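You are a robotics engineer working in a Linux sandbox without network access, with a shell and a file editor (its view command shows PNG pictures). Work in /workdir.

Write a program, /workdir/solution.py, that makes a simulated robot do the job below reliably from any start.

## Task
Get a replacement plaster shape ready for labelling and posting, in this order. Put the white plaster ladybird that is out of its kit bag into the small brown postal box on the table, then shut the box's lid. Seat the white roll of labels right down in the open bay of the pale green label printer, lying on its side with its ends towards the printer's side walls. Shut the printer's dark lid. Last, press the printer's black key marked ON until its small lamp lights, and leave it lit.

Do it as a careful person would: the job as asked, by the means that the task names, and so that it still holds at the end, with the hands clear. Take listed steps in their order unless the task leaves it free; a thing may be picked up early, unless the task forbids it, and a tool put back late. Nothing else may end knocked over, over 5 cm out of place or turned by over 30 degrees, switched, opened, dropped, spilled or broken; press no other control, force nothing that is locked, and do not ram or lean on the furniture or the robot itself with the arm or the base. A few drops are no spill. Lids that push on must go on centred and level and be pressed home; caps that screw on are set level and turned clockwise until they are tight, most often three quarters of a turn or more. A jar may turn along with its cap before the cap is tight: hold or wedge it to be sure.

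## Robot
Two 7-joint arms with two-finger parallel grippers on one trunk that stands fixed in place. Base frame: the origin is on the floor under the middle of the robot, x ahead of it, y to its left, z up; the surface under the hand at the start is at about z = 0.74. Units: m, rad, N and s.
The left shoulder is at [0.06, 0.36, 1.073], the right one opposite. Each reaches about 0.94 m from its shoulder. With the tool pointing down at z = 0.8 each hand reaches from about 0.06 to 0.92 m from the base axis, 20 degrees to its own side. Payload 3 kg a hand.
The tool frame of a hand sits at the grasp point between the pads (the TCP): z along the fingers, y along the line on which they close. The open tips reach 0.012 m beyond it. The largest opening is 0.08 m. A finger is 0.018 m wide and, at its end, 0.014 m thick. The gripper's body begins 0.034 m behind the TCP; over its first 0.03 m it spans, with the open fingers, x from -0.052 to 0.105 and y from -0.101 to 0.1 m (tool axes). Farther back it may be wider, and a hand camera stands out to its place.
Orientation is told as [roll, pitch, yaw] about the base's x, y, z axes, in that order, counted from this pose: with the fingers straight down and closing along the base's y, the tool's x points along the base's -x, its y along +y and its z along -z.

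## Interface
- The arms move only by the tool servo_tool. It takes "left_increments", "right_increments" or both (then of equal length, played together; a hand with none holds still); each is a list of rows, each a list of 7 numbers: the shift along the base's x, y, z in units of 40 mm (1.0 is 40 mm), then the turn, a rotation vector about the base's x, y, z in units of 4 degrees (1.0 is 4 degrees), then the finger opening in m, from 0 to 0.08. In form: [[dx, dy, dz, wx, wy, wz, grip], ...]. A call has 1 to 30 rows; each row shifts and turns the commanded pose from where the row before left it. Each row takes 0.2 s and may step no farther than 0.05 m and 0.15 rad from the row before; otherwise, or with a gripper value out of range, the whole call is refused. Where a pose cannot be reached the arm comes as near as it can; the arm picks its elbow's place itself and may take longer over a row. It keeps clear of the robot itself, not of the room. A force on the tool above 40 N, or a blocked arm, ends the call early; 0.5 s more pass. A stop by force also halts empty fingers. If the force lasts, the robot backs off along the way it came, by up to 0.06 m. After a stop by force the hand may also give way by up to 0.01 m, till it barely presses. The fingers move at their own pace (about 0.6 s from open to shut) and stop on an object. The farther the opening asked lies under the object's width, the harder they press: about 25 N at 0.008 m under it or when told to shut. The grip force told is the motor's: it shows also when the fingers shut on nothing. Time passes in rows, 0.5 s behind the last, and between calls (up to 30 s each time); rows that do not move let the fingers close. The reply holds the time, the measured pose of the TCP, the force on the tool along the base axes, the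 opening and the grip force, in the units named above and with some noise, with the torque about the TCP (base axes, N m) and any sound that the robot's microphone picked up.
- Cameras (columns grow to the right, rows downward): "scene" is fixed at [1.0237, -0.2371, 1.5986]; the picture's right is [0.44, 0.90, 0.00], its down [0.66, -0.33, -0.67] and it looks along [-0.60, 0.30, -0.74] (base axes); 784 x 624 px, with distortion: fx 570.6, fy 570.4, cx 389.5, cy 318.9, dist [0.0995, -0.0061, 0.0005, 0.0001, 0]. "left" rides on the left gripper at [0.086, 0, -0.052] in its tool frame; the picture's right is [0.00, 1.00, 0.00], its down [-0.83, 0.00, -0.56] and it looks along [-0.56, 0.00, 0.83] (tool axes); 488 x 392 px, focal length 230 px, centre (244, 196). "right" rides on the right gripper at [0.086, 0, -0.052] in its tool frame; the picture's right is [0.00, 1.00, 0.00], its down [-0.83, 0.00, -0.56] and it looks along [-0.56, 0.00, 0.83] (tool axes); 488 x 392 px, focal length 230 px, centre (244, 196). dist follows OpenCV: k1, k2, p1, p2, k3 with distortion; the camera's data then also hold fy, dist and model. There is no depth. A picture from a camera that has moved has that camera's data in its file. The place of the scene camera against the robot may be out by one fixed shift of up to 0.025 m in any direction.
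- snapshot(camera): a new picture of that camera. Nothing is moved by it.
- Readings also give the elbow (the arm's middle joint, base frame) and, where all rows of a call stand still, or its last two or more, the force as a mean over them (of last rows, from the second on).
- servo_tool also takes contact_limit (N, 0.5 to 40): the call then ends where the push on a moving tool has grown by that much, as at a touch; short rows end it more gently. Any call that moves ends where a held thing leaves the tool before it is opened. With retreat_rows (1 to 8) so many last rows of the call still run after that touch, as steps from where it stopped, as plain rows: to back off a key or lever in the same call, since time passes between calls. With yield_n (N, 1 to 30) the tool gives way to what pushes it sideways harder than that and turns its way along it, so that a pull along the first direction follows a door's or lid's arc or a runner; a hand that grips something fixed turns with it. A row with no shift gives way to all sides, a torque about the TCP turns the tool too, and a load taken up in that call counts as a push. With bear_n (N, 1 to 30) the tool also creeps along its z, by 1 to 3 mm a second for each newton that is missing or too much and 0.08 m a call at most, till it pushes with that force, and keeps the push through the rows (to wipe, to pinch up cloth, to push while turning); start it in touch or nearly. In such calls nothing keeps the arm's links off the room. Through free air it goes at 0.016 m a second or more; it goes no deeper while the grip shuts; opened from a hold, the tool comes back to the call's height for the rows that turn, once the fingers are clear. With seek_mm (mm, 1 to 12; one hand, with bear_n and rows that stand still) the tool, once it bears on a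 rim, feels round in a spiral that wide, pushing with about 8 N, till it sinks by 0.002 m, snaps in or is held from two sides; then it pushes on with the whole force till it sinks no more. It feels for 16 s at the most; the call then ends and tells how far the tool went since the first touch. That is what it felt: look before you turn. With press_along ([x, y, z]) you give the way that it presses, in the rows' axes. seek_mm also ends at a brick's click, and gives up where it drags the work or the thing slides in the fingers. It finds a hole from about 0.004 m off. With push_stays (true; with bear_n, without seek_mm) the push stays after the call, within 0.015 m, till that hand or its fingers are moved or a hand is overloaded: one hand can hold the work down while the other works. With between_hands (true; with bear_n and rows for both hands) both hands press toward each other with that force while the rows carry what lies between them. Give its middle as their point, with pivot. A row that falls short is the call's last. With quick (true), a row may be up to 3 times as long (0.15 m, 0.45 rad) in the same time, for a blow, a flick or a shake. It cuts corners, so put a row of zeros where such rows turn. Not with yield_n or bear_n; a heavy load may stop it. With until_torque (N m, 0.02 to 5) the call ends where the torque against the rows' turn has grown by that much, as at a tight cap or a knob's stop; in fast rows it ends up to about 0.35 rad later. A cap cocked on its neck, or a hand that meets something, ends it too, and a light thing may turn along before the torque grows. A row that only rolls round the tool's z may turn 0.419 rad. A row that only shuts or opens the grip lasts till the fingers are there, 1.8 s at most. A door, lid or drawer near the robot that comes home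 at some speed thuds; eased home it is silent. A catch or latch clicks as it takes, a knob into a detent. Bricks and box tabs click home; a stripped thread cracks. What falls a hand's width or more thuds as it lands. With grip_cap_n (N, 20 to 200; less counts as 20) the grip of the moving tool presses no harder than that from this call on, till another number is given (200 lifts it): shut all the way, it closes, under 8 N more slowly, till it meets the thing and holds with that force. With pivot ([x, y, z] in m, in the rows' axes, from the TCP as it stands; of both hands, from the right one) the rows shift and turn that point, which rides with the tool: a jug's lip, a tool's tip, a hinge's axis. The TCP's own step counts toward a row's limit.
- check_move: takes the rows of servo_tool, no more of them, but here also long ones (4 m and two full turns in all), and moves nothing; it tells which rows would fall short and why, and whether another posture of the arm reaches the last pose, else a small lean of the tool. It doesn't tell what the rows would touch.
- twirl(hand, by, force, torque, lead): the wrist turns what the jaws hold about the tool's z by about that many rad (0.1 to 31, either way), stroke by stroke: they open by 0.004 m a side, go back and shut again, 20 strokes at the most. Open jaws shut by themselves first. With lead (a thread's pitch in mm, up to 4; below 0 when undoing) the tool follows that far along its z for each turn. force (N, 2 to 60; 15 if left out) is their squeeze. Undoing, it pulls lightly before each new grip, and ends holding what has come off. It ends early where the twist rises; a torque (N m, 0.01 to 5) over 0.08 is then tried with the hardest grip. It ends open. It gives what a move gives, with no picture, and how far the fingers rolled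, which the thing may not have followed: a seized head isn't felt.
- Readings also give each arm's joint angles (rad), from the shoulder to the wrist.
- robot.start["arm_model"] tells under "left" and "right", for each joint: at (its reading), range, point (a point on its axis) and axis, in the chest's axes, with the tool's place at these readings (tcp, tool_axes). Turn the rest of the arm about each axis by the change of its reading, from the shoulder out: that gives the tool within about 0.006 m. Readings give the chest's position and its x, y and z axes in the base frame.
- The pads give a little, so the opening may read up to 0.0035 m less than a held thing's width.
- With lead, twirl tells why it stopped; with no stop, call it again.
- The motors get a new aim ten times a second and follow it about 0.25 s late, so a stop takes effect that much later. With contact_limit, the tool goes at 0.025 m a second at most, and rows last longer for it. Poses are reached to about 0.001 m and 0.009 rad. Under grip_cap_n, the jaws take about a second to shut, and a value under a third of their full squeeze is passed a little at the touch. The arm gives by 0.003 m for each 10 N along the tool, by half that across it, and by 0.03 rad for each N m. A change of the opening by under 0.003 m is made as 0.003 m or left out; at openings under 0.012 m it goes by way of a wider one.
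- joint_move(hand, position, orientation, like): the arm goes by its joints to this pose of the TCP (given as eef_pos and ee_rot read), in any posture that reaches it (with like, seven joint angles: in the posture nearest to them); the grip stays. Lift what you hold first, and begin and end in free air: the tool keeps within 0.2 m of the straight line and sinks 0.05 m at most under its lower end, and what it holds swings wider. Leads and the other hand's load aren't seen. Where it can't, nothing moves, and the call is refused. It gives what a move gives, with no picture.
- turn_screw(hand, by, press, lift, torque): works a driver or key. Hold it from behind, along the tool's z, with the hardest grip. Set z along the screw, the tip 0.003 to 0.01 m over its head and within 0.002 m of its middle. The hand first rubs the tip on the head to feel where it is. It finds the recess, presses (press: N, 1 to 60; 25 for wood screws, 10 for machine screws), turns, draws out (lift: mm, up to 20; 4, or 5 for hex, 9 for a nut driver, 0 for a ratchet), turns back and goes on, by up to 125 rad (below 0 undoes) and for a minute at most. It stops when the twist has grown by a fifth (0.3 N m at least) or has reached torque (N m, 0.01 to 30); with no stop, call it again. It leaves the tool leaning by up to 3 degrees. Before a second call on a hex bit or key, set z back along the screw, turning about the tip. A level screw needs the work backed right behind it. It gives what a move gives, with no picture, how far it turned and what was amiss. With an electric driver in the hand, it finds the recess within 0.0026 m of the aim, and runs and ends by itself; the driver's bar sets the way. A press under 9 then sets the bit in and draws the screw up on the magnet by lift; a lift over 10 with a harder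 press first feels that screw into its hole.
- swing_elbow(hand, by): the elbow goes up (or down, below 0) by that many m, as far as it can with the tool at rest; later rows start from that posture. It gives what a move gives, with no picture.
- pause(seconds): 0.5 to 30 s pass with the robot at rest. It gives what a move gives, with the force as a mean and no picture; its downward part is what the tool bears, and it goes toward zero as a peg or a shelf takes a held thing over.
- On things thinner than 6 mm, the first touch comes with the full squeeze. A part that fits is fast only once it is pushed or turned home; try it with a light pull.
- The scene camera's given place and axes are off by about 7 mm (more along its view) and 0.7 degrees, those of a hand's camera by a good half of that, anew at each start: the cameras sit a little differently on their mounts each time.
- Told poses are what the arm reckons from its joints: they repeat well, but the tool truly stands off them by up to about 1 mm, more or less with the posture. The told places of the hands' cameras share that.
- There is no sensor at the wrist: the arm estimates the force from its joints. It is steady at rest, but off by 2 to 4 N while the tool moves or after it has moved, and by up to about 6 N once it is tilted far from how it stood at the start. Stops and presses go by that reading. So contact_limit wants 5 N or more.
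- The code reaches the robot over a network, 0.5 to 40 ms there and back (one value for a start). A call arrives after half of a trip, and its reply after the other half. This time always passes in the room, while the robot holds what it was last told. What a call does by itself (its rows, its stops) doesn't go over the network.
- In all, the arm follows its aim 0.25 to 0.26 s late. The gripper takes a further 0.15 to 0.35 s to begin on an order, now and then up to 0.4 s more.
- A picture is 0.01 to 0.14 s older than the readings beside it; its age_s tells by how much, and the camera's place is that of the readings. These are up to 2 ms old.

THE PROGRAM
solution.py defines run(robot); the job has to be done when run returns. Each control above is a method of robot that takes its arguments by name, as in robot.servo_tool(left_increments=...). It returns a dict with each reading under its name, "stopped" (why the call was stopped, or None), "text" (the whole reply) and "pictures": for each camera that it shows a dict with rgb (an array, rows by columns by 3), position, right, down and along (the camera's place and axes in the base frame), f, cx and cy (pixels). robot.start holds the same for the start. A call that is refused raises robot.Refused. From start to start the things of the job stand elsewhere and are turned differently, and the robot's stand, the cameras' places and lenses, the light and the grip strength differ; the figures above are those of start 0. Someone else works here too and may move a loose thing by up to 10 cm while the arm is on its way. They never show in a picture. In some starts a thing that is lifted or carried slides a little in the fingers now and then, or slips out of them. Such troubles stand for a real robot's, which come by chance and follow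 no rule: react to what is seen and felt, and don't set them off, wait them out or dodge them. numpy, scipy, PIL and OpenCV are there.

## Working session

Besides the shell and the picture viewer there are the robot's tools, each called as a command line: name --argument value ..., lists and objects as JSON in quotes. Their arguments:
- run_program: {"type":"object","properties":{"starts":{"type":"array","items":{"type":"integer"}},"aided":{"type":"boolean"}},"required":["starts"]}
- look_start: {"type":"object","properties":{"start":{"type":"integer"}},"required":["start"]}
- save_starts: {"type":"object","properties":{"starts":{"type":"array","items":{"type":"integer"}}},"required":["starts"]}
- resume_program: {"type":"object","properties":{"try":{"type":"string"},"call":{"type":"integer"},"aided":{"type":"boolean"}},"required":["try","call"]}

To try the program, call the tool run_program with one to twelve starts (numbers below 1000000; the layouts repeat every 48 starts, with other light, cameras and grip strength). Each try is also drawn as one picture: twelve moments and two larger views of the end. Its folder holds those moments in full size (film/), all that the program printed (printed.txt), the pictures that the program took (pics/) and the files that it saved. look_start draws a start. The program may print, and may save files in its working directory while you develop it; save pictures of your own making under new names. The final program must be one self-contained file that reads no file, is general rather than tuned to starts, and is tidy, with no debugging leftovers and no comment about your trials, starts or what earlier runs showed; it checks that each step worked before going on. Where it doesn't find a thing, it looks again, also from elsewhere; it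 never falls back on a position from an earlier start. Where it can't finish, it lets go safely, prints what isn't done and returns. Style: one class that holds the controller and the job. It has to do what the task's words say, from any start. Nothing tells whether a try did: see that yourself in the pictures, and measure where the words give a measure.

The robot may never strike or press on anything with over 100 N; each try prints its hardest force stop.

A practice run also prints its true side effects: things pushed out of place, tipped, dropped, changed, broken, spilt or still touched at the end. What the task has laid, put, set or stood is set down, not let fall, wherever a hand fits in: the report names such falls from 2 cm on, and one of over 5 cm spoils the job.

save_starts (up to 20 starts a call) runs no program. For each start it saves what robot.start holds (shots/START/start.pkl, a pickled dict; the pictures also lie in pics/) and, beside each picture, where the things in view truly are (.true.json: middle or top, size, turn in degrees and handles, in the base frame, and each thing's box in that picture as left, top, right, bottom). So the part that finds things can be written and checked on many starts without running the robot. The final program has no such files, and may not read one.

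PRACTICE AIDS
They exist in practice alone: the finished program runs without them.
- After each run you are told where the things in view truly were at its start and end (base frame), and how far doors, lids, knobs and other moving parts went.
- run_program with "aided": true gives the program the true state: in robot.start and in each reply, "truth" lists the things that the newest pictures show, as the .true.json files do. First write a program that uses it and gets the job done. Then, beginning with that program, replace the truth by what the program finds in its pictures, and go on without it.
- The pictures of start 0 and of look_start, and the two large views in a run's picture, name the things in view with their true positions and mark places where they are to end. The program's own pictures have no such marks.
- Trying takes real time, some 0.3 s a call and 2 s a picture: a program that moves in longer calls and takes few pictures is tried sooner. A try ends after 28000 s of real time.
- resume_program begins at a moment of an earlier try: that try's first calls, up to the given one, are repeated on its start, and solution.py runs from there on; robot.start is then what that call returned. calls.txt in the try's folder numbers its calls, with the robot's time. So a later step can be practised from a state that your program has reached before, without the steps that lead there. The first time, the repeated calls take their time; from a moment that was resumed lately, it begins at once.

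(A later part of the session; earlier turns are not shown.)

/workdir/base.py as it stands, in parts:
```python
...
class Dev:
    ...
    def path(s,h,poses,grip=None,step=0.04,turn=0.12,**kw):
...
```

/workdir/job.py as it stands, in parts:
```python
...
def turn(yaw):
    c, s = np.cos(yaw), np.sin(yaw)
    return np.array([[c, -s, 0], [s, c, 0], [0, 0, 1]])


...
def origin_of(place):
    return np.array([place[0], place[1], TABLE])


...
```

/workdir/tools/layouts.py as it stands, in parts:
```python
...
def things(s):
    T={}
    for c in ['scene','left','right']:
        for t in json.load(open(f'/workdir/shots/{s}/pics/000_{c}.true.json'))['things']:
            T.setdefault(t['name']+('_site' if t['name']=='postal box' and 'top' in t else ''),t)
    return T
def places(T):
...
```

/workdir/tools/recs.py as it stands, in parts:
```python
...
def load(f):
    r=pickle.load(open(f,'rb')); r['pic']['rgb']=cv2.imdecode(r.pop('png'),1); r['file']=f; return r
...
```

```bash
cd /workdir; sed -n 400,800p part_job.py; cat dev.py
```

```text
        axes = np.column_stack([shot["right"], shot["down"], shot["along"]]) @ rotation(-swing)
        pose = self.pose(hand)
        parts = PALM[:1] + fingers(self.width(hand)) + ([self.held.solid] if self.held else [])
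        return picture_of(shot["rgb"], lens, shot["position"] - axes @ shift, axes,
                          placed(parts, tool_axes(pose), pose[:3]))

    def holder_of(self, place):
        """The box or the printer, if the place lies in its hollow."""
        for kind, room in HOLLOWS.items():
            if kind in self.places:
                offset = (origin_of(place) - origin_of(self.places[kind])) @ turn(self.places[kind][2])
                if (np.abs(offset[:2]) < room.size).all():
                    return kind
        return None

    def solids_besides(self, kind):
        return [part for other in BODIES if other in self.places and other != kind for part in self.solids(other)]

    def find(self, kind, picture, near=None):
        """The best sighting of a thing in the picture, about a place or on the whole table; None if there is none."""
        solids = self.solids_besides(kind)
        tiles = TILES if near is None else [near[:2]]
        matches = np.vstack([likely_places(picture, kind, tile, solids) for tile in tiles])
        guesses = list(matches[np.argsort(-matches[:, 0])][:GUESSES[kind], 1:])
        if kind == "box":
            guesses += [guess + [0, 0, np.pi] for guess in guesses]
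        sightings = []
        for guess in guesses + ([] if near is None else [near]):
            holder = kind in HULLS and self.holder_of(guess)
            floor = HOLLOWS[holder].floor if holder else 0.0
            sighting = sighting_of(picture, kind, guess, self.lids.get(kind), floor, solids)
            if kind in HULLS and solids:
                core = on_table(sighting.place, 0.8 * HULLS[kind] + (floor + 0.003) * UP)
                sighting.score *= gap_to(core, solids).min() > 0
            if near is not None and place_change(kind, near, sighting.place) < 0.012:
                sighting.score *= 1.25
            sightings.append(sighting)
        return max((s for s in sightings if s.score > SEEN), key=lambda s: s.score, default=None)

    def gauge_lid(self, kind, picture):
        """If the picture clearly shows the lid open at another angle than was thought, note that."""
        place, solids = self.places[kind], self.solids_besides(kind)
        angles = np.arange(14 * DEG, LIDS[kind].open + 5 * DEG, 2 * DEG)
        scores = [lid_support(picture, kind, place, angle, solids) for angle in angles]
        if max(scores) > max(SEEN + 0.1, lid_support(picture, kind, place, self.lids[kind], solids) + 0.25):
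            self.lids[kind] = angles[np.argmax(scores)]

    def survey(self, shift=0.0):
        """Photograph the table from above with each hand's camera."""
        self.overview = []
        for hand in sorted(HANDS, key=lambda hand: hand == self.active):
            self.use(hand, OPEN)
            side = np.sign(SHOULDER[hand][1])
            for x, nod in ((0.52, 18 * DEG), (0.72, 7 * DEG)):
                position = np.array([x, side * (0.13 + shift), 1.08])
                self.travel(hand, tool_pose(position, nodded(-0.2 * side, nod)))
                self.overview.append(self.look(hand))

    def search(self, kind, anew=True):
        """Find a thing anywhere on the table, from more places until it is seen clearly."""
        sightings = []
        for attempt, shift in enumerate((0.0, 0.12, -0.1)):
            if attempt or anew:
                self.survey(shift)
            sightings += filter(None, (self.find(kind, picture) for picture in self.overview))
            if any(sighting.score > SURE for sighting in sightings):
                break
        if not sightings:
            raise RuntimeError(f"the {kind} was not found")
        self.places[kind] = max(sightings, key=lambda sighting: sighting.score).place

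    def inspect(self, kind):
        """Look at a thing from close by and note where it is; returns the picture."""
        for attempt in range(4):
            if attempt > 1:
                self.search(kind)
            target = on_table(self.places[kind], VIEW_POINTS[kind])
            view = attempt != 1 and self.plan_view(target, VIEW_HEIGHTS[kind]) or self.plan_view(target, 0.3)
            if view:
                self.use(view.hand, OPEN)
                self.travel(view.hand, view.pose)
                picture = self.watch(kind, view.hand)
                if picture:
                    return picture
        raise RuntimeError(f"the {kind} could not be seen from close by")

    def watch(self, kind, hand):
        """Measure a thing's place with the hand's camera until it is at rest; returns the picture if it was seen."""
        for _ in range(6):
            picture, before = self.look(hand), self.places[kind]
            sighting = self.find(kind, picture, before)
            if sighting is None:
                return None
            self.places[kind] = sighting.place
            if place_change(kind, before, sighting.place) < 0.005:
                break
            self.reading = self.robot.pause(seconds=0.5)
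        return picture

    def recheck(self, kind, hand, pose):
        """Look again before going in: the pose, corrected for what is seen, or None if the thing has been moved."""
        planned = self.places[kind]
        if not self.watch(kind, hand) and kind in HULLS:
            self.inspect(kind)
            return None
        place = self.places[kind]
        if place_change(kind, planned, place) > 0.008:
            return None
        swing = turn(0.0 if kind == "ladybird" else wrap(place[2] - planned[2], np.pi))
        return tool_pose(origin_of(place) + swing @ (pose[:3] - origin_of(planned)), swing @ tool_axes(pose), pose[3])

    # ----------------------------------------------------------- handling
    def pick(self, kind, plan):
        """Grasp a thing and lift it a little; says False if plan() finds no grasp."""
        for _ in range(8):
            grasp = plan()
            if grasp is None:
                return False
            hand = grasp.hand
            self.use(hand, grasp.opening)
            if not self.travel(hand, backed(grasp.pose, HOVER)):
                self.inspect(kind)
                continue
            grasp.pose = self.recheck(kind, hand, grasp.pose)
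            if grasp.pose is None:
                continue
            if self.close_on(kind, grasp):
                return True
            self.let_go(hand, grasp.opening)
            if not self.watch(kind, hand):
                self.inspect(kind)
        raise RuntimeError(f"the {kind} could not be picked up")

    def close_on(self, kind, grasp):
        """Go down round the thing, make sure that it is still there, grip and lift; says whether it is held."""
        hand, place = grasp.hand, self.places[kind]
        stopped = (self.move(hand, [backed(grasp.pose, 0.03), backed(grasp.pose, 0.004)], NEAR, contact_limit=7)
                   or self.move(hand, [grasp.pose], CREEP, contact_limit=7))
        if stopped and not self.arrived(hand, grasp.pose, 0.0025):
            return False
        sighting = self.find(kind, self.look(hand), place)
        if sighting and np.linalg.norm(sighting.place[:2] - place[:2]) > 0.009:
            return False
        self.set_grip(hand, 0.0)
        grasp.kind, grasp.pose, self.held = kind, self.pose(hand), grasp
        points = (on_table(place, HULLS[kind]) - grasp.pose[:3]) @ tool_axes(grasp.pose)
        grasp.solid, grasp.hang = cuboid(*np.c_[points.min(0), points.max(0)].ravel()), points[:, 2].max()
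        if not grasp.size[0] < self.width(hand) < grasp.size[1]:
            return False
        self.move(hand, [raised(grasp.pose, 0.015)], NEAR)
        return self.holds()

    def holds(self):
        return bool(self.held) and self.width(self.held.hand) > 0.7 * self.held.size[0]

    def still_held(self):
        """If the held thing has slipped out, note that it is to be looked for below the hand."""
        if self.held and not self.holds():
            grasp, self.held = self.held, None
            print(f"The {grasp.kind} slipped out of the fingers.")
            self.places[grasp.kind] = np.array([*self.pose(grasp.hand)[:2], self.places[grasp.kind][2]])
        return bool(self.held)

    def carry(self, goal):
        """Take the held thing to a pose; says whether it is still held."""
        for _ in range(3):
            if self.travel(self.held.hand, goal) or not self.holds():
                return self.still_held()
        raise RuntimeError(f"the hand is held up while it carries the {self.held.kind}")

    def let_go(self, hand, opening):
        self.set_grip(hand, opening)
        self.held = None
        self.move(hand, [backed(self.pose(hand), HOVER)], NEAR)

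    def lay_down(self, pose, place):
        """Set the held thing on the table."""
        grasp = self.held
        if self.carry(raised(pose, 0.015)):
            self.touch(grasp.hand, pose, 0.004, 6)
            self.let_go(grasp.hand, grasp.opening)
            self.places[grasp.kind] = place

    def set_into(self, holder, plan):
        """Lower the held thing into the box or the printer and let it go, or else lay it back where it lay."""
        grasp, hollow = self.held, HOLLOWS[holder]
        for _ in range(3):
            goal = plan()
            if goal is None:
                raise RuntimeError(f"the hand cannot reach into the {holder}")
            if not self.carry(raised(goal.pose, hollow.hover)):
                return
            pose = self.recheck(holder, grasp.hand, goal.pose)
            if pose is None:
                continue
            self.move(grasp.hand, [raised(pose, hollow.hover)], NEAR)
            height = self.touch(grasp.hand, pose, 0.005, 6)
            print("touch", holder, height)
            if not self.still_held():
                return
            if hollow.landing[0] < height < hollow.landing[1]:
                self.move(grasp.hand, [raised(pose, height + 0.001)], CREEP)
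                self.let_go(grasp.hand, hollow.opening)
                spot = pose[:2] if holder == "box" else self.places[holder][:2]
                self.places[grasp.kind] = np.array([*spot, self.places[holder][2]])
                return
            self.move(grasp.hand, [raised(pose, hollow.hover)], NEAR)
            break
        self.lay_down(grasp.pose, self.places[grasp.kind])
        self.inspect(holder)

    def drag(self, kind, next_grasp):
        """Slide a thing that cannot be grasped where it lies, with the closed fingertips on top of it."""
        slide = self.plan_drag(kind, next_grasp)
        if slide is None:
            raise RuntimeError(f"no hand can get at the {kind} where it lies")
        hand, pose = slide.press.hand, slide.press.pose
        self.use(hand, 0.0)
        pose = self.recheck(kind, hand, pose) if self.travel(hand, backed(pose, HOVER)) else None
        if pose is None:
            return
        if not self.move(hand, [raised(pose, 0.012)], NEAR, contact_limit=7):
            height = self.touch(hand, pose, 0.004, 7)
            print("drag touch", height, self.reading[hand + "_ft_force"], slide.shift, pose)
            if height < 0.005:
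                start = self.pose(hand)
                path = [start] * 4 + between([start, shifted(start, slide.shift)], NEAR / 2, 1)
                self.play(hand, self.rows(hand, path), bear_n=8, press_along=[0, 0, -1])
                print("drag end", self.pose(hand), self.reading[hand + "_ft_force"])
                self.places[kind] = slide.place
        clear = raised(self.pose(hand), 0.008)
        self.move(hand, [clear, backed(clear, HOVER)], NEAR)

    def move_roll(self, next_grasp):
        """Lay the roll elsewhere on the table, so that next_grasp() finds one."""
        def plan():
            return self.plan_grasp("roll", self.roll_moving_grasps())

        if not self.pick("roll", plan):
            return self.drag("roll", plan)
        goal = self.plan_roll_stand(self.held, next_grasp)
        if goal is None:
            raise RuntimeError("there is no free place to lay the roll")
        self.lay_down(goal.pose, goal.place)

    # ------------------------------------------------------------ the job
    def find_things(self):
        self.survey()
        for kind in ("printer", "box", "roll", "ladybird"):
            self.search(kind, anew=False)
        marks = [self.places[kind][:2] for kind in HULLS]
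        self.free_spots = bare_spots(self.overview, marks, self.solids_besides(None))
        for kind in BODIES:
            self.gauge_lid(kind, self.inspect(kind))
        self.inspect("roll")

    def pack_ladybird(self):
        def plan():
            return self.plan_grasp("ladybird", self.ladybird_grasps())

        for _ in range(7):
            self.inspect("ladybird")
            if self.holder_of(self.places["ladybird"]) == "box":
                del self.places["ladybird"]
                return
            if self.pick("ladybird", plan):
                self.set_into("box", self.plan_into_box)
            elif self.cost_at("roll", np.zeros(3), plan) == np.inf:
                self.drag("ladybird", plan)
            else:
                self.inspect("roll")
                self.move_roll(plan)
                self.inspect("roll")
        raise RuntimeError("the ladybird is not in the box")

    def shut_lid(self, kind):
        for _ in range(6):
            self.gauge_lid(kind, self.inspect(kind))
            if self.lids[kind] == 0:
                return
            sweep = self.plan_lid(kind)
            if sweep is None:
                raise RuntimeError(f"no hand can get behind the lid of the {kind}")
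            hand, poses, planned = sweep.hand, sweep.poses, self.places[kind]
            self.use(hand, 0.0)
            if not self.travel(hand, backed(poses[0], 0.04)):
                continue
            sighting = self.find(kind, self.look(hand), planned)
            if sighting and sighting.score > SURE and place_change(kind, planned, sighting.place) > 0.012:
                self.places[kind] = sighting.place
                continue
            if not (self.move(hand, poses[:1], NEAR, contact_limit=7) or self.move(hand, poses[1:-3], NEAR)
                    or self.move(hand, poses[-3:-1], NEAR / 2)):
                height = self.touch(hand, poses[-1], 0.006, 10)
                print("touch lid", kind, height, self.heard)
                if height > -0.004:
                    self.lids[kind] = height / LIDS[kind].push_radius if height > 0.003 else 0.0
            self.move(hand, [backed(self.pose(hand), 0.05)], LOADED)
        raise RuntimeError(f"the lid of the {kind} is not shut")

    def load_roll(self):
        for _ in range(8):
            self.inspect("roll")
            if self.holder_of(self.places["roll"]) == "printer":
                if abs(wrap(self.places.pop("roll")[2] - self.places["printer"][2], np.pi)) > 25 * DEG:
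                    raise RuntimeError("the roll lies askew in the bay")
                return
            ways = [way for way in (self.plan_into_bay(hand) for hand in HANDS) if way]
            if not ways:
                raise RuntimeError("no hand reaches the printer's bay")
            hands = [way.hand for way in ways if way.total < min(other.total for other in ways) + 3]

            def plan():
                return self.plan_grasp("roll", self.roll_end_grasps(hands))

            if self.pick("roll", plan):
                self.set_into("printer", lambda: self.plan_into_bay(self.held.hand))
            else:
                self.move_roll(plan)
        raise RuntimeError("the roll is not in the bay")

    def switch_on(self):
        for force in (8, 8, 10, 12, 15):
            press = self.plan_key()
            if press is None:
                raise RuntimeError("no hand reaches the ON key")
            hand = press.hand
            self.use(hand, 0.0)
            arrived = self.travel(hand, raised(press.pose, 0.04))
            pose = self.recheck("printer", hand, press.pose) if arrived else None
            if pose is not None:
                self.move(hand, [raised(pose, 0.04)], NEAR)
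                print("touch key", self.touch(hand, pose, 0.006, force), self.heard)
                self.move(hand, [raised(pose, 0.04)], NEAR)
            if lamp_glow(self.inspect("printer"), self.places["printer"]) > LIT:
                return
        raise RuntimeError("the printer's lamp is not lit")

    def withdraw(self):
        """Put back what is still held, and take both hands clear."""
        try:
            if self.still_held():
                self.lay_down(self.held.pose, self.places[self.held.kind])
        except RuntimeError as trouble:
            print(f"Stopped: {trouble}.")
        for hand in HANDS:
            self.park(hand)

    def work(self):
        steps = [("find the things", self.find_things),
                 ("put the ladybird into the box", self.pack_ladybird),
                 ("shut the box", lambda: self.shut_lid("box")),
                 ("seat the roll in the printer", self.load_roll),
                 ("shut the printer", lambda: self.shut_lid("printer")),
                 ("switch the printer on", self.switch_on)]
        try:
            while steps:
                steps[0][1]()
                print("Done:", steps.pop(0)[0])
        except (RuntimeError, self.robot.Refused) as trouble:
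            print(f"Stopped: {trouble}. Not done: {'; '.join(name for name, _ in steps)}.")
        self.withdraw()


def run(robot):
    Job(robot).work()
"""Development wrapper: logs pictures, sightings and stops. Truth (if given) is only used for the log."""
import sys,pickle,time,os; sys.path[:0]=['/workdir','/workdir/tools']
from job import *; import job
from layouts import places
def table(tr):
    T={}
    for t in (tr.get('things',tr) if isinstance(tr,dict) else tr or []): T.setdefault(t['name']+('_site' if t['name']=='postal box' and 'top' in t else ''),t)
    return T
import builtins
np.set_printoptions(suppress=True,precision=3,linewidth=200)
def _print(*a):
    t=' '.join(('%.4f'%x if isinstance(x,float) else str(x)) for x in a); open('log.txt','a').write(t+'\n')
    if not t.startswith(('Done','touch','.')): builtins.print(t)
print=job.print=_print
def chain(depth=2):
    c=[]; f=sys._getframe(depth)
    while f and f.f_code.co_name!='work':
        if f.f_code.co_name[0]!='<' and f.f_code.co_filename.endswith('job.py'): c.append(f.f_code.co_name)
        f=f.f_back
    return c
class Logged(Job):
    n=0; known={}
    inject=0; rng=np.random.default_rng()
    def play(s,hand,rows,**o):
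        c=chain()
        if s.inject and s.held and 'carry' in c and s.rng.random()<.6 and not getattr(s,'slip_'+s.held.kind,0)>=s.inject:
            setattr(s,'slip_'+s.held.kind,getattr(s,'slip_'+s.held.kind,0)+1)
            k=s.rng.integers(1,len(rows)+1); super().play(hand,rows[:k]); w=s.width(hand)
            super().play(hand,[[0]*6+[min(OPEN,w+.008)]]); super().play(hand,[[0]*7]); print('  INJECT',s.held.kind,k,len(rows),s.pose(hand)[:3]); return 'left'
        r=super().play(hand,rows,**o)
        if s.held: print('.held',s.held.kind,s.width(hand),r)
        if r and not ('contact_limit' in o and 'as much as was asked' in r and 'touch' in c): print('  STOP t%.0f'%s.reading['time'],c[1:3],r[:110],np.round(s.pose(hand),3),s.width(hand))
        return r
    def travel(s,hand,goal):
        r=super().travel(hand,goal)
        if not r: print('  travel short t%.0f'%s.reading['time'],chain()[:2],hand,np.round(goal,3),np.round(s.pose(hand)-goal,3),s.reading[hand+'_joint angles'])
        return r
    def look(s,hand):
        o=s.robot.snapshot(camera=hand); d=dict(o['pictures'][hand]); T=table(o.get('truth')); s.known={**s.known,**T}
        p=s.develop(hand,d); p.n=s.n; p.T=T; s.n+=1
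        p.rec=dict(pic={k:v for k,v in d.items() if k!='rgb'},png=cv2.imencode('.png',np.array(d['rgb']))[1],camera=hand,truth=T,known=s.known,chain=chain(),kinds=[],found={},
                 places=dict(s.places),lids=dict(s.lids),read={k:v for k,v in s.reading.items() if k.startswith(('left','right','time'))},held=s.held is not None,grip=dict(s.grip),eye=p.eye,axes=p.axes,blockers=p.blockers,spots=s.free_spots)
        pickle.dump(p.rec,open('p%03d.pkl'%p.n,'wb'))
        return p
    def find(s,kind,p,near=None):
        r=super().find(kind,p,near); t=places(p.T).get(kind); c=chain()
        p.rec['kinds'].append(kind); p.rec['found'][kind]=r and (r.place,r.score); p.rec.setdefault('before',{})[kind]=dict(s.places); pickle.dump(p.rec,open('p%03d.pkl'%p.n,'wb'))
        e=place_change(kind,t,r.place) if r and t is not None else 0; mv=place_change(kind,near,r.place) if r and near is not None else 0
        loud=near is not None and (e>.006 or mv>.012 or not r and c[0] not in('close_on','shut_lid'))
        print('  find' if loud else '.find','p%d t%.0f'%(p.n,s.reading['time']),kind,'/'.join(c[:3]),'%.2f'%r.score if r else None,r.place if r else '','err %.1f moved %.0f'%(e*1000,mv*1000))
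        return r
    def inspect(s,kind):
        try: return super().inspect(kind)
        finally:
            t=s.known.get({'roll':'label roll','ladybird':'plaster ladybird'}.get(kind))
            if t and (t['tilt']>5 or t['centre'][2]>{'roll':.778,'ladybird':.752}[kind]): print('  ODD',kind,t['centre'],t['yaw'],t['tilt'])
    def gauge_lid(s,kind,p):
        a=s.lids[kind]; super().gauge_lid(kind,p)
        if a!=s.lids[kind]: print('  lid p%d'%p.n,kind,a/DEG,'->',s.lids[kind]/DEG)
    def survey(s,shift=0.):
        if s.overview: print('  survey again',shift,chain()[:3])
        super().survey(shift)
    def move_roll(s,*a): print('  move_roll',s.places['roll']); super().move_roll(*a)
```

```bash
cd /workdir; cp part_job.py /tmp/part_job_before_ctx5.py; python - <<'E'
import json,glob,collections,numpy as np
S=collections.defaultdict(list)
for i in range(48):
    f=sorted(glob.glob(f'shots/{i}/pics/*scene*.true.json'))[0]
    d=json.load(open(f)); d=d.get('things',d) if isinstance(d,dict) else d
    for t in d: S[t['name']].append(t)
for k,v in S.items():
    t=v[0]; sz=[x.get('size') for x in v if x.get('size')]
    z=[ (x.get('centre') or x.get('top'))[2] for x in v]
    print(k,len(v),sz[0] if sz else None,round(min(z),3),round(max(z),3))
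E
cat tools/plantest.py | head -60
```

```text
plaster ladybird 48 [0.033, 0.037, 0.013] 0.746 0.746
postal box 85 [0.148, 0.116] 0.743 0.762
postal box lid 48 None 0.845 0.845
label roll 48 [0.064, 0.047, 0.047] 0.764 0.764
label roll bay 38 [0.086, 0.064] 0.752 0.752
printer lid 48 None 0.848 0.848
printer power key 48 None 0.81 0.81
printer print key 45 None 0.81 0.81
label printer 39 [0.104, 0.163, 0.071] 0.775 0.775
crimson and blue paint strip 6 [0.056, 0.021, 0.013] 0.766 0.766
large dotted plaster heart 2 [0.045, 0.046, 0.012] 0.765 0.765
lips painting kit 2 [0.092, 0.109, 0.018] 0.767 0.767
plaster sweetheart plaque 3 [0.05, 0.035, 0.012] 0.747 0.747
sweetheart painting kit 1 [0.09, 0.1, 0.018] 0.749 0.749
self-seal flap 5 None 0.749 0.767
red and peach paint strip 5 [0.056, 0.021, 0.013] 0.748 0.748
ink pad lid 15 None 0.755 0.755
peach paint lid 8 None 0.756 0.756
rubber stamp 12 [0.062, 0.032, 0.078] 0.779 0.779
plaster heart ring 12 [0.053, 0.052, 0.012] 0.747 0.747
ink pad 12 [0.11, 0.074, 0.014] 0.747 0.747
red and pink paint strip 11 [0.058, 0.021, 0.013] 0.748 0.748
pink paint lid 11 None 0.756 0.756
blue paint lid 6 None 0.774 0.774
crimson paint lid 1 None 0.774 0.774
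ring painting kit 8 [0.091, 0.11, 0.018] 0.749 0.749
ornate plaster heart 3 [0.037, 0.037, 0.012] 0.747 0.747
plaster lips 1 [0.031, 0.049, 0.012] 0.765 0.765
plaster swirl heart 1 [0.033, 0.033, 0.012] 0.747 0.747
red paint lid 1 None 0.756 0.756
"""All plans at the true places of the 48 layouts."""
import sys,pickle,time; sys.path[:0]=['/workdir','/workdir/tools']
from data import *; import multiprocessing as mp
def mk(s):
    j=Job(SimpleNamespace(start=pickle.load(open(f'shots/{s}/start.pkl','rb')))); j.places=places(things(s)); return j
def f(o): return '%s%4.1f'%(o.hand[0],o.total) if o else ' NONE'
def do(s):
    j=mk(s); o=['%2d'%s]; t=time.time()
    g=j.plan_grasp('ladybird',j.ladybird_grasps()); o+=['lb',f(g)]
    if g: j.held=g; j.active=g.hand; o+=['box',f(j.plan_into_box())]; j.held=None
    else: o+=['mv',f(j.plan_grasp('roll',j.roll_moving_grasps()))]
    del j.places['ladybird']; o+=['lid',f(j.plan_lid('box'))]; j.lids['box']=0
    ways=[j.plan_into_bay(h) for h in HANDS]; o+=['bay',*map(f,ways)]; ways=[w for w in ways if w]
    hands=[w.hand for w in ways if w.total<min(x.total for x in ways)+3]
    g=j.plan_grasp('roll',j.roll_end_grasps(hands)); o+=['roll',f(g), '     ' if g else f(j.plan_grasp('roll',j.roll_moving_grasps()))]
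    del j.places['roll']; o+=['plid',f(j.plan_lid('printer'))]; j.lids['printer']=0; o+=['key',f(j.plan_key()),'%.0fs'%(time.time()-t)]
    return ' '.join(o)
if __name__=='__main__':
    with mp.Pool(2) as p: print('\n'.join(p.map(do,[int(a) for a in sys.argv[1:]] or range(48),1)))
```

```bash
cd /workdir; python - <<'E'
import json,glob,collections,numpy as np,sys
sys.path[:0]=['/workdir','/workdir/tools']
from data import *
for i in range(48):
    T=things(i); P=places(T)
    o=[]
    for k,t in T.items():
        if any(w in k for w in ('stamp','ink pad','kit')) and 'lid' not in k: o.append('%s %s'%(k[-9:],np.round(t['centre'][:2],2)))
    k=T.get('printer power key'); g=T.get('printer print key')
    def loc(t): return np.round(((np.array(t.get('centre') or t.get('top'))-origin_of(P['printer']))@turn(P['printer'][2]))[:2],3) if t else None
    print(i,' '.join('%s%s'%(a[0],np.round(b[:2],2)) for a,b in P.items()),'|',' '.join(o),loc(k))
E
```

```text
0 l[0.48 0.02] r[0.74 0.34] b[ 0.52 -0.16] p[0.56 0.23] | nting kit [0.66 0.47] nting kit [0.62 0.47] [-0.031 -0.055]
1 l[0.78 0.22] r[0.78 0.08] b[ 0.45 -0.07] p[0.62 0.02] | ber stamp [ 0.89 -0.42] ink pad [ 0.8  -0.49] [-0.031 -0.055]
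2 l[ 0.65 -0.05] r[0.86 0.16] b[ 0.46 -0.16] p[ 0.83 -0.02] |  [-0.03  -0.055]
3 l[0.8 0.2] r[ 0.83 -0.01] b[ 0.47 -0.16] p[0.6  0.08] |  [-0.03  -0.055]
4 l[0.5  0.03] r[0.74 0.16] b[ 0.4  -0.09] p[ 0.62 -0.03] |  [-0.029 -0.055]
5 l[0.76 0.12] r[0.86 0.19] b[ 0.42 -0.11] p[0.63 0.04] |  [-0.03  -0.055]
6 l[0.57 0.18] r[0.84 0.22] b[ 0.46 -0.1 ] p[0.68 0.12] |  [-0.03  -0.055]
7 l[0.75 0.21] r[0.76 0.08] b[0.52 0.05] p[ 0.76 -0.14] |  [-0.03  -0.054]
8 l[0.87 0.18] r[0.91 0.11] b[ 0.45 -0.11] p[0.77 0.02] | ink pad [ 0.8  -0.49] ber stamp [ 0.89 -0.42] [-0.03  -0.054]
9 l[0.64 0.26] r[0.69 0.12] b[ 0.33 -0.1 ] p[ 0.68 -0.19] | ink pad [ 0.73 -0.49] ber stamp [ 0.82 -0.42] [-0.03  -0.055]
10 l[0.77 0.22] r[ 0.77 -0.07] b[ 0.31 -0.06] p[ 0.64 -0.09] | ink pad [ 0.73 -0.49] ber stamp [ 0.82 -0.42] [-0.031 -0.054]
11 l[0.88 0.18] r[0.83 0.1 ] b[0.63 0.1 ] p[ 0.77 -0.16] |  [-0.03  -0.056]
12 l[0.69 0.33] r[0.54 0.2 ] b[ 0.43 -0.02] p[0.66 0.  ] |  [-0.03  -0.055]
13 l[0.64 0.11] r[0.66 0.19] b[0.48 0.05] p[ 0.68 -0.01] | ink pad [ 0.76 -0.45] ber stamp [ 0.86 -0.39] [-0.03  -0.055]
14 l[0.69 0.27] r[ 0.73 -0.08] b[ 0.32 -0.07] p[ 0.54 -0.04] | ink pad [ 0.73 -0.49] ber stamp [ 0.82 -0.42] [-0.03  -0.055]
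15 l[0.58 0.24] r[0.74 0.09] b[ 0.4 -0.1] p[0.49 0.07] |  [-0.03  -0.055]
16 l[0.65 0.22] r[0.76 0.24] b[ 0.46 -0.08] p[ 0.64 -0.01] | nting kit [0.8  0.43] [-0.03  -0.055]
17 l[0.84 0.18] r[0.74 0.15] b[ 0.42 -0.2 ] p[0.54 0.02] | nting kit [0.83 0.33] [-0.03  -0.056]
18 l[0.75 0.23] r[0.9  0.11] b[ 0.49 -0.15] p[0.7  0.03] |  [-0.029 -0.056]
19 l[0.81 0.18] r[0.76 0.07] b[ 0.58 -0.02] p[ 0.74 -0.12] | nting kit [0.87 0.36] [-0.03  -0.055]
20 l[0.78 0.34] r[0.74 0.24] b[ 0.54 -0.06] p[0.62 0.14] |  [-0.03  -0.055]
21 l[0.56 0.3 ] r[0.63 0.21] b[ 0.36 -0.12] p[0.75 0.05] | nting kit [0.51 0.42] [-0.03  -0.055]
22 l[0.6  0.28] r[0.72 0.26] b[ 0.47 -0.11] p[0.72 0.1 ] |  [-0.03  -0.055]
23 l[0.9 0.2] r[0.8  0.24] b[ 0.54 -0.19] p[ 0.68 -0.01] |  [-0.03  -0.055]
24 l[0.84 0.22] r[0.72 0.32] b[ 0.42 -0.04] p[0.74 0.15] | ber stamp [ 0.89 -0.35] ink pad [ 0.8  -0.42] [-0.031 -0.055]
25 l[0.87 0.17] r[0.64 0.05] b[ 0.46 -0.16] p[ 0.75 -0.19] |  [-0.029 -0.055]
26 l[0.69 0.17] r[0.88 0.13] b[ 0.54 -0.11] p[ 0.85 -0.17] |  [-0.03  -0.055]
27 l[0.78 0.33] r[0.7  0.24] b[ 0.48 -0.1 ] p[0.59 0.11] |  [-0.029 -0.055]
28 l[0.71 0.26] r[0.82 0.06] b[ 0.44 -0.12] p[0.6  0.04] | nting kit [0.83 0.4 ] [-0.031 -0.055]
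29 l[0.64 0.18] r[0.74 0.03] b[ 0.42 -0.06] p[ 0.74 -0.13] |  [-0.03  -0.055]
30 l[0.86 0.23] r[0.76 0.26] b[ 0.42 -0.04] p[ 0.67 -0.03] | ink pad [ 0.83 -0.45] ber stamp [ 0.93 -0.39] [-0.029 -0.055]
31 l[0.62 0.29] r[0.6  0.12] b[ 0.46 -0.12] p[ 0.61 -0.  ] |  [-0.03  -0.055]
32 l[0.58 0.2 ] r[0.77 0.16] b[ 0.41 -0.04] p[ 0.66 -0.01] | nting kit [0.8  0.43] [-0.03  -0.055]
33 l[0.63 0.2 ] r[0.87 0.03] b[ 0.48 -0.12] p[ 0.8  -0.15] | ink pad [ 0.8  -0.49] ber stamp [ 0.89 -0.42] [-0.03  -0.055]
34 l[0.68 0.07] r[0.91 0.07] b[ 0.46 -0.15] p[ 0.82 -0.03] | nting kit [0.83 0.33] [-0.03  -0.055]
35 l[0.78 0.16] r[ 0.77 -0.06] b[ 0.37 -0.15] p[ 0.83 -0.22] |  [-0.029 -0.055]
36 l[0.71 0.34] r[0.82 0.11] b[ 0.47 -0.09] p[0.69 0.03] | ink pad [ 0.76 -0.45] ber stamp [ 0.86 -0.39] [-0.03  -0.054]
37 l[0.86 0.22] r[0.74 0.01] b[ 0.49 -0.22] p[ 0.76 -0.23] |  [-0.031 -0.054]
38 l[0.59 0.17] r[0.61 0.05] b[ 0.42 -0.04] p[ 0.74 -0.12] |  [-0.03  -0.056]
39 l[0.58 0.03] r[ 0.8  -0.01] b[ 0.41 -0.09] p[ 0.71 -0.16] |  [-0.03  -0.055]
40 l[ 0.8 -0. ] r[ 0.83 -0.13] b[ 0.55 -0.19] p[ 0.63 -0.02] |  [-0.031 -0.055]
41 l[0.68 0.18] r[ 0.87 -0.08] b[ 0.48 -0.07] p[ 0.71 -0.14] | nting kit [0.87 0.36] [-0.03  -0.055]
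42 l[0.61 0.19] r[ 0.74 -0.12] b[ 0.44 -0.14] p[0.56 0.04] | ink pad [ 0.73 -0.49] ber stamp [ 0.82 -0.42] [-0.03  -0.056]
43 l[0.56 0.25] r[0.75 0.21] b[ 0.34 -0.05] p[ 0.69 -0.03] | ink pad [ 0.76 -0.45] ber stamp [ 0.86 -0.39] [-0.03  -0.054]
44 l[0.7  0.17] r[0.76 0.05] b[ 0.46 -0.13] p[ 0.8  -0.14] | nting kit [0.83 0.33] [-0.03  -0.055]
45 l[0.82 0.04] r[ 0.86 -0.1 ] b[ 0.48 -0.17] p[0.61 0.04] |  [-0.031 -0.054]
46 l[0.7  0.31] r[0.89 0.08] b[0.49 0.03] p[ 0.84 -0.15] |  [-0.03  -0.054]
47 l[0.84 0.17] r[0.78 0.31] b[ 0.49 -0.03] p[0.58 0.19] |  [-0.03  -0.055]
```

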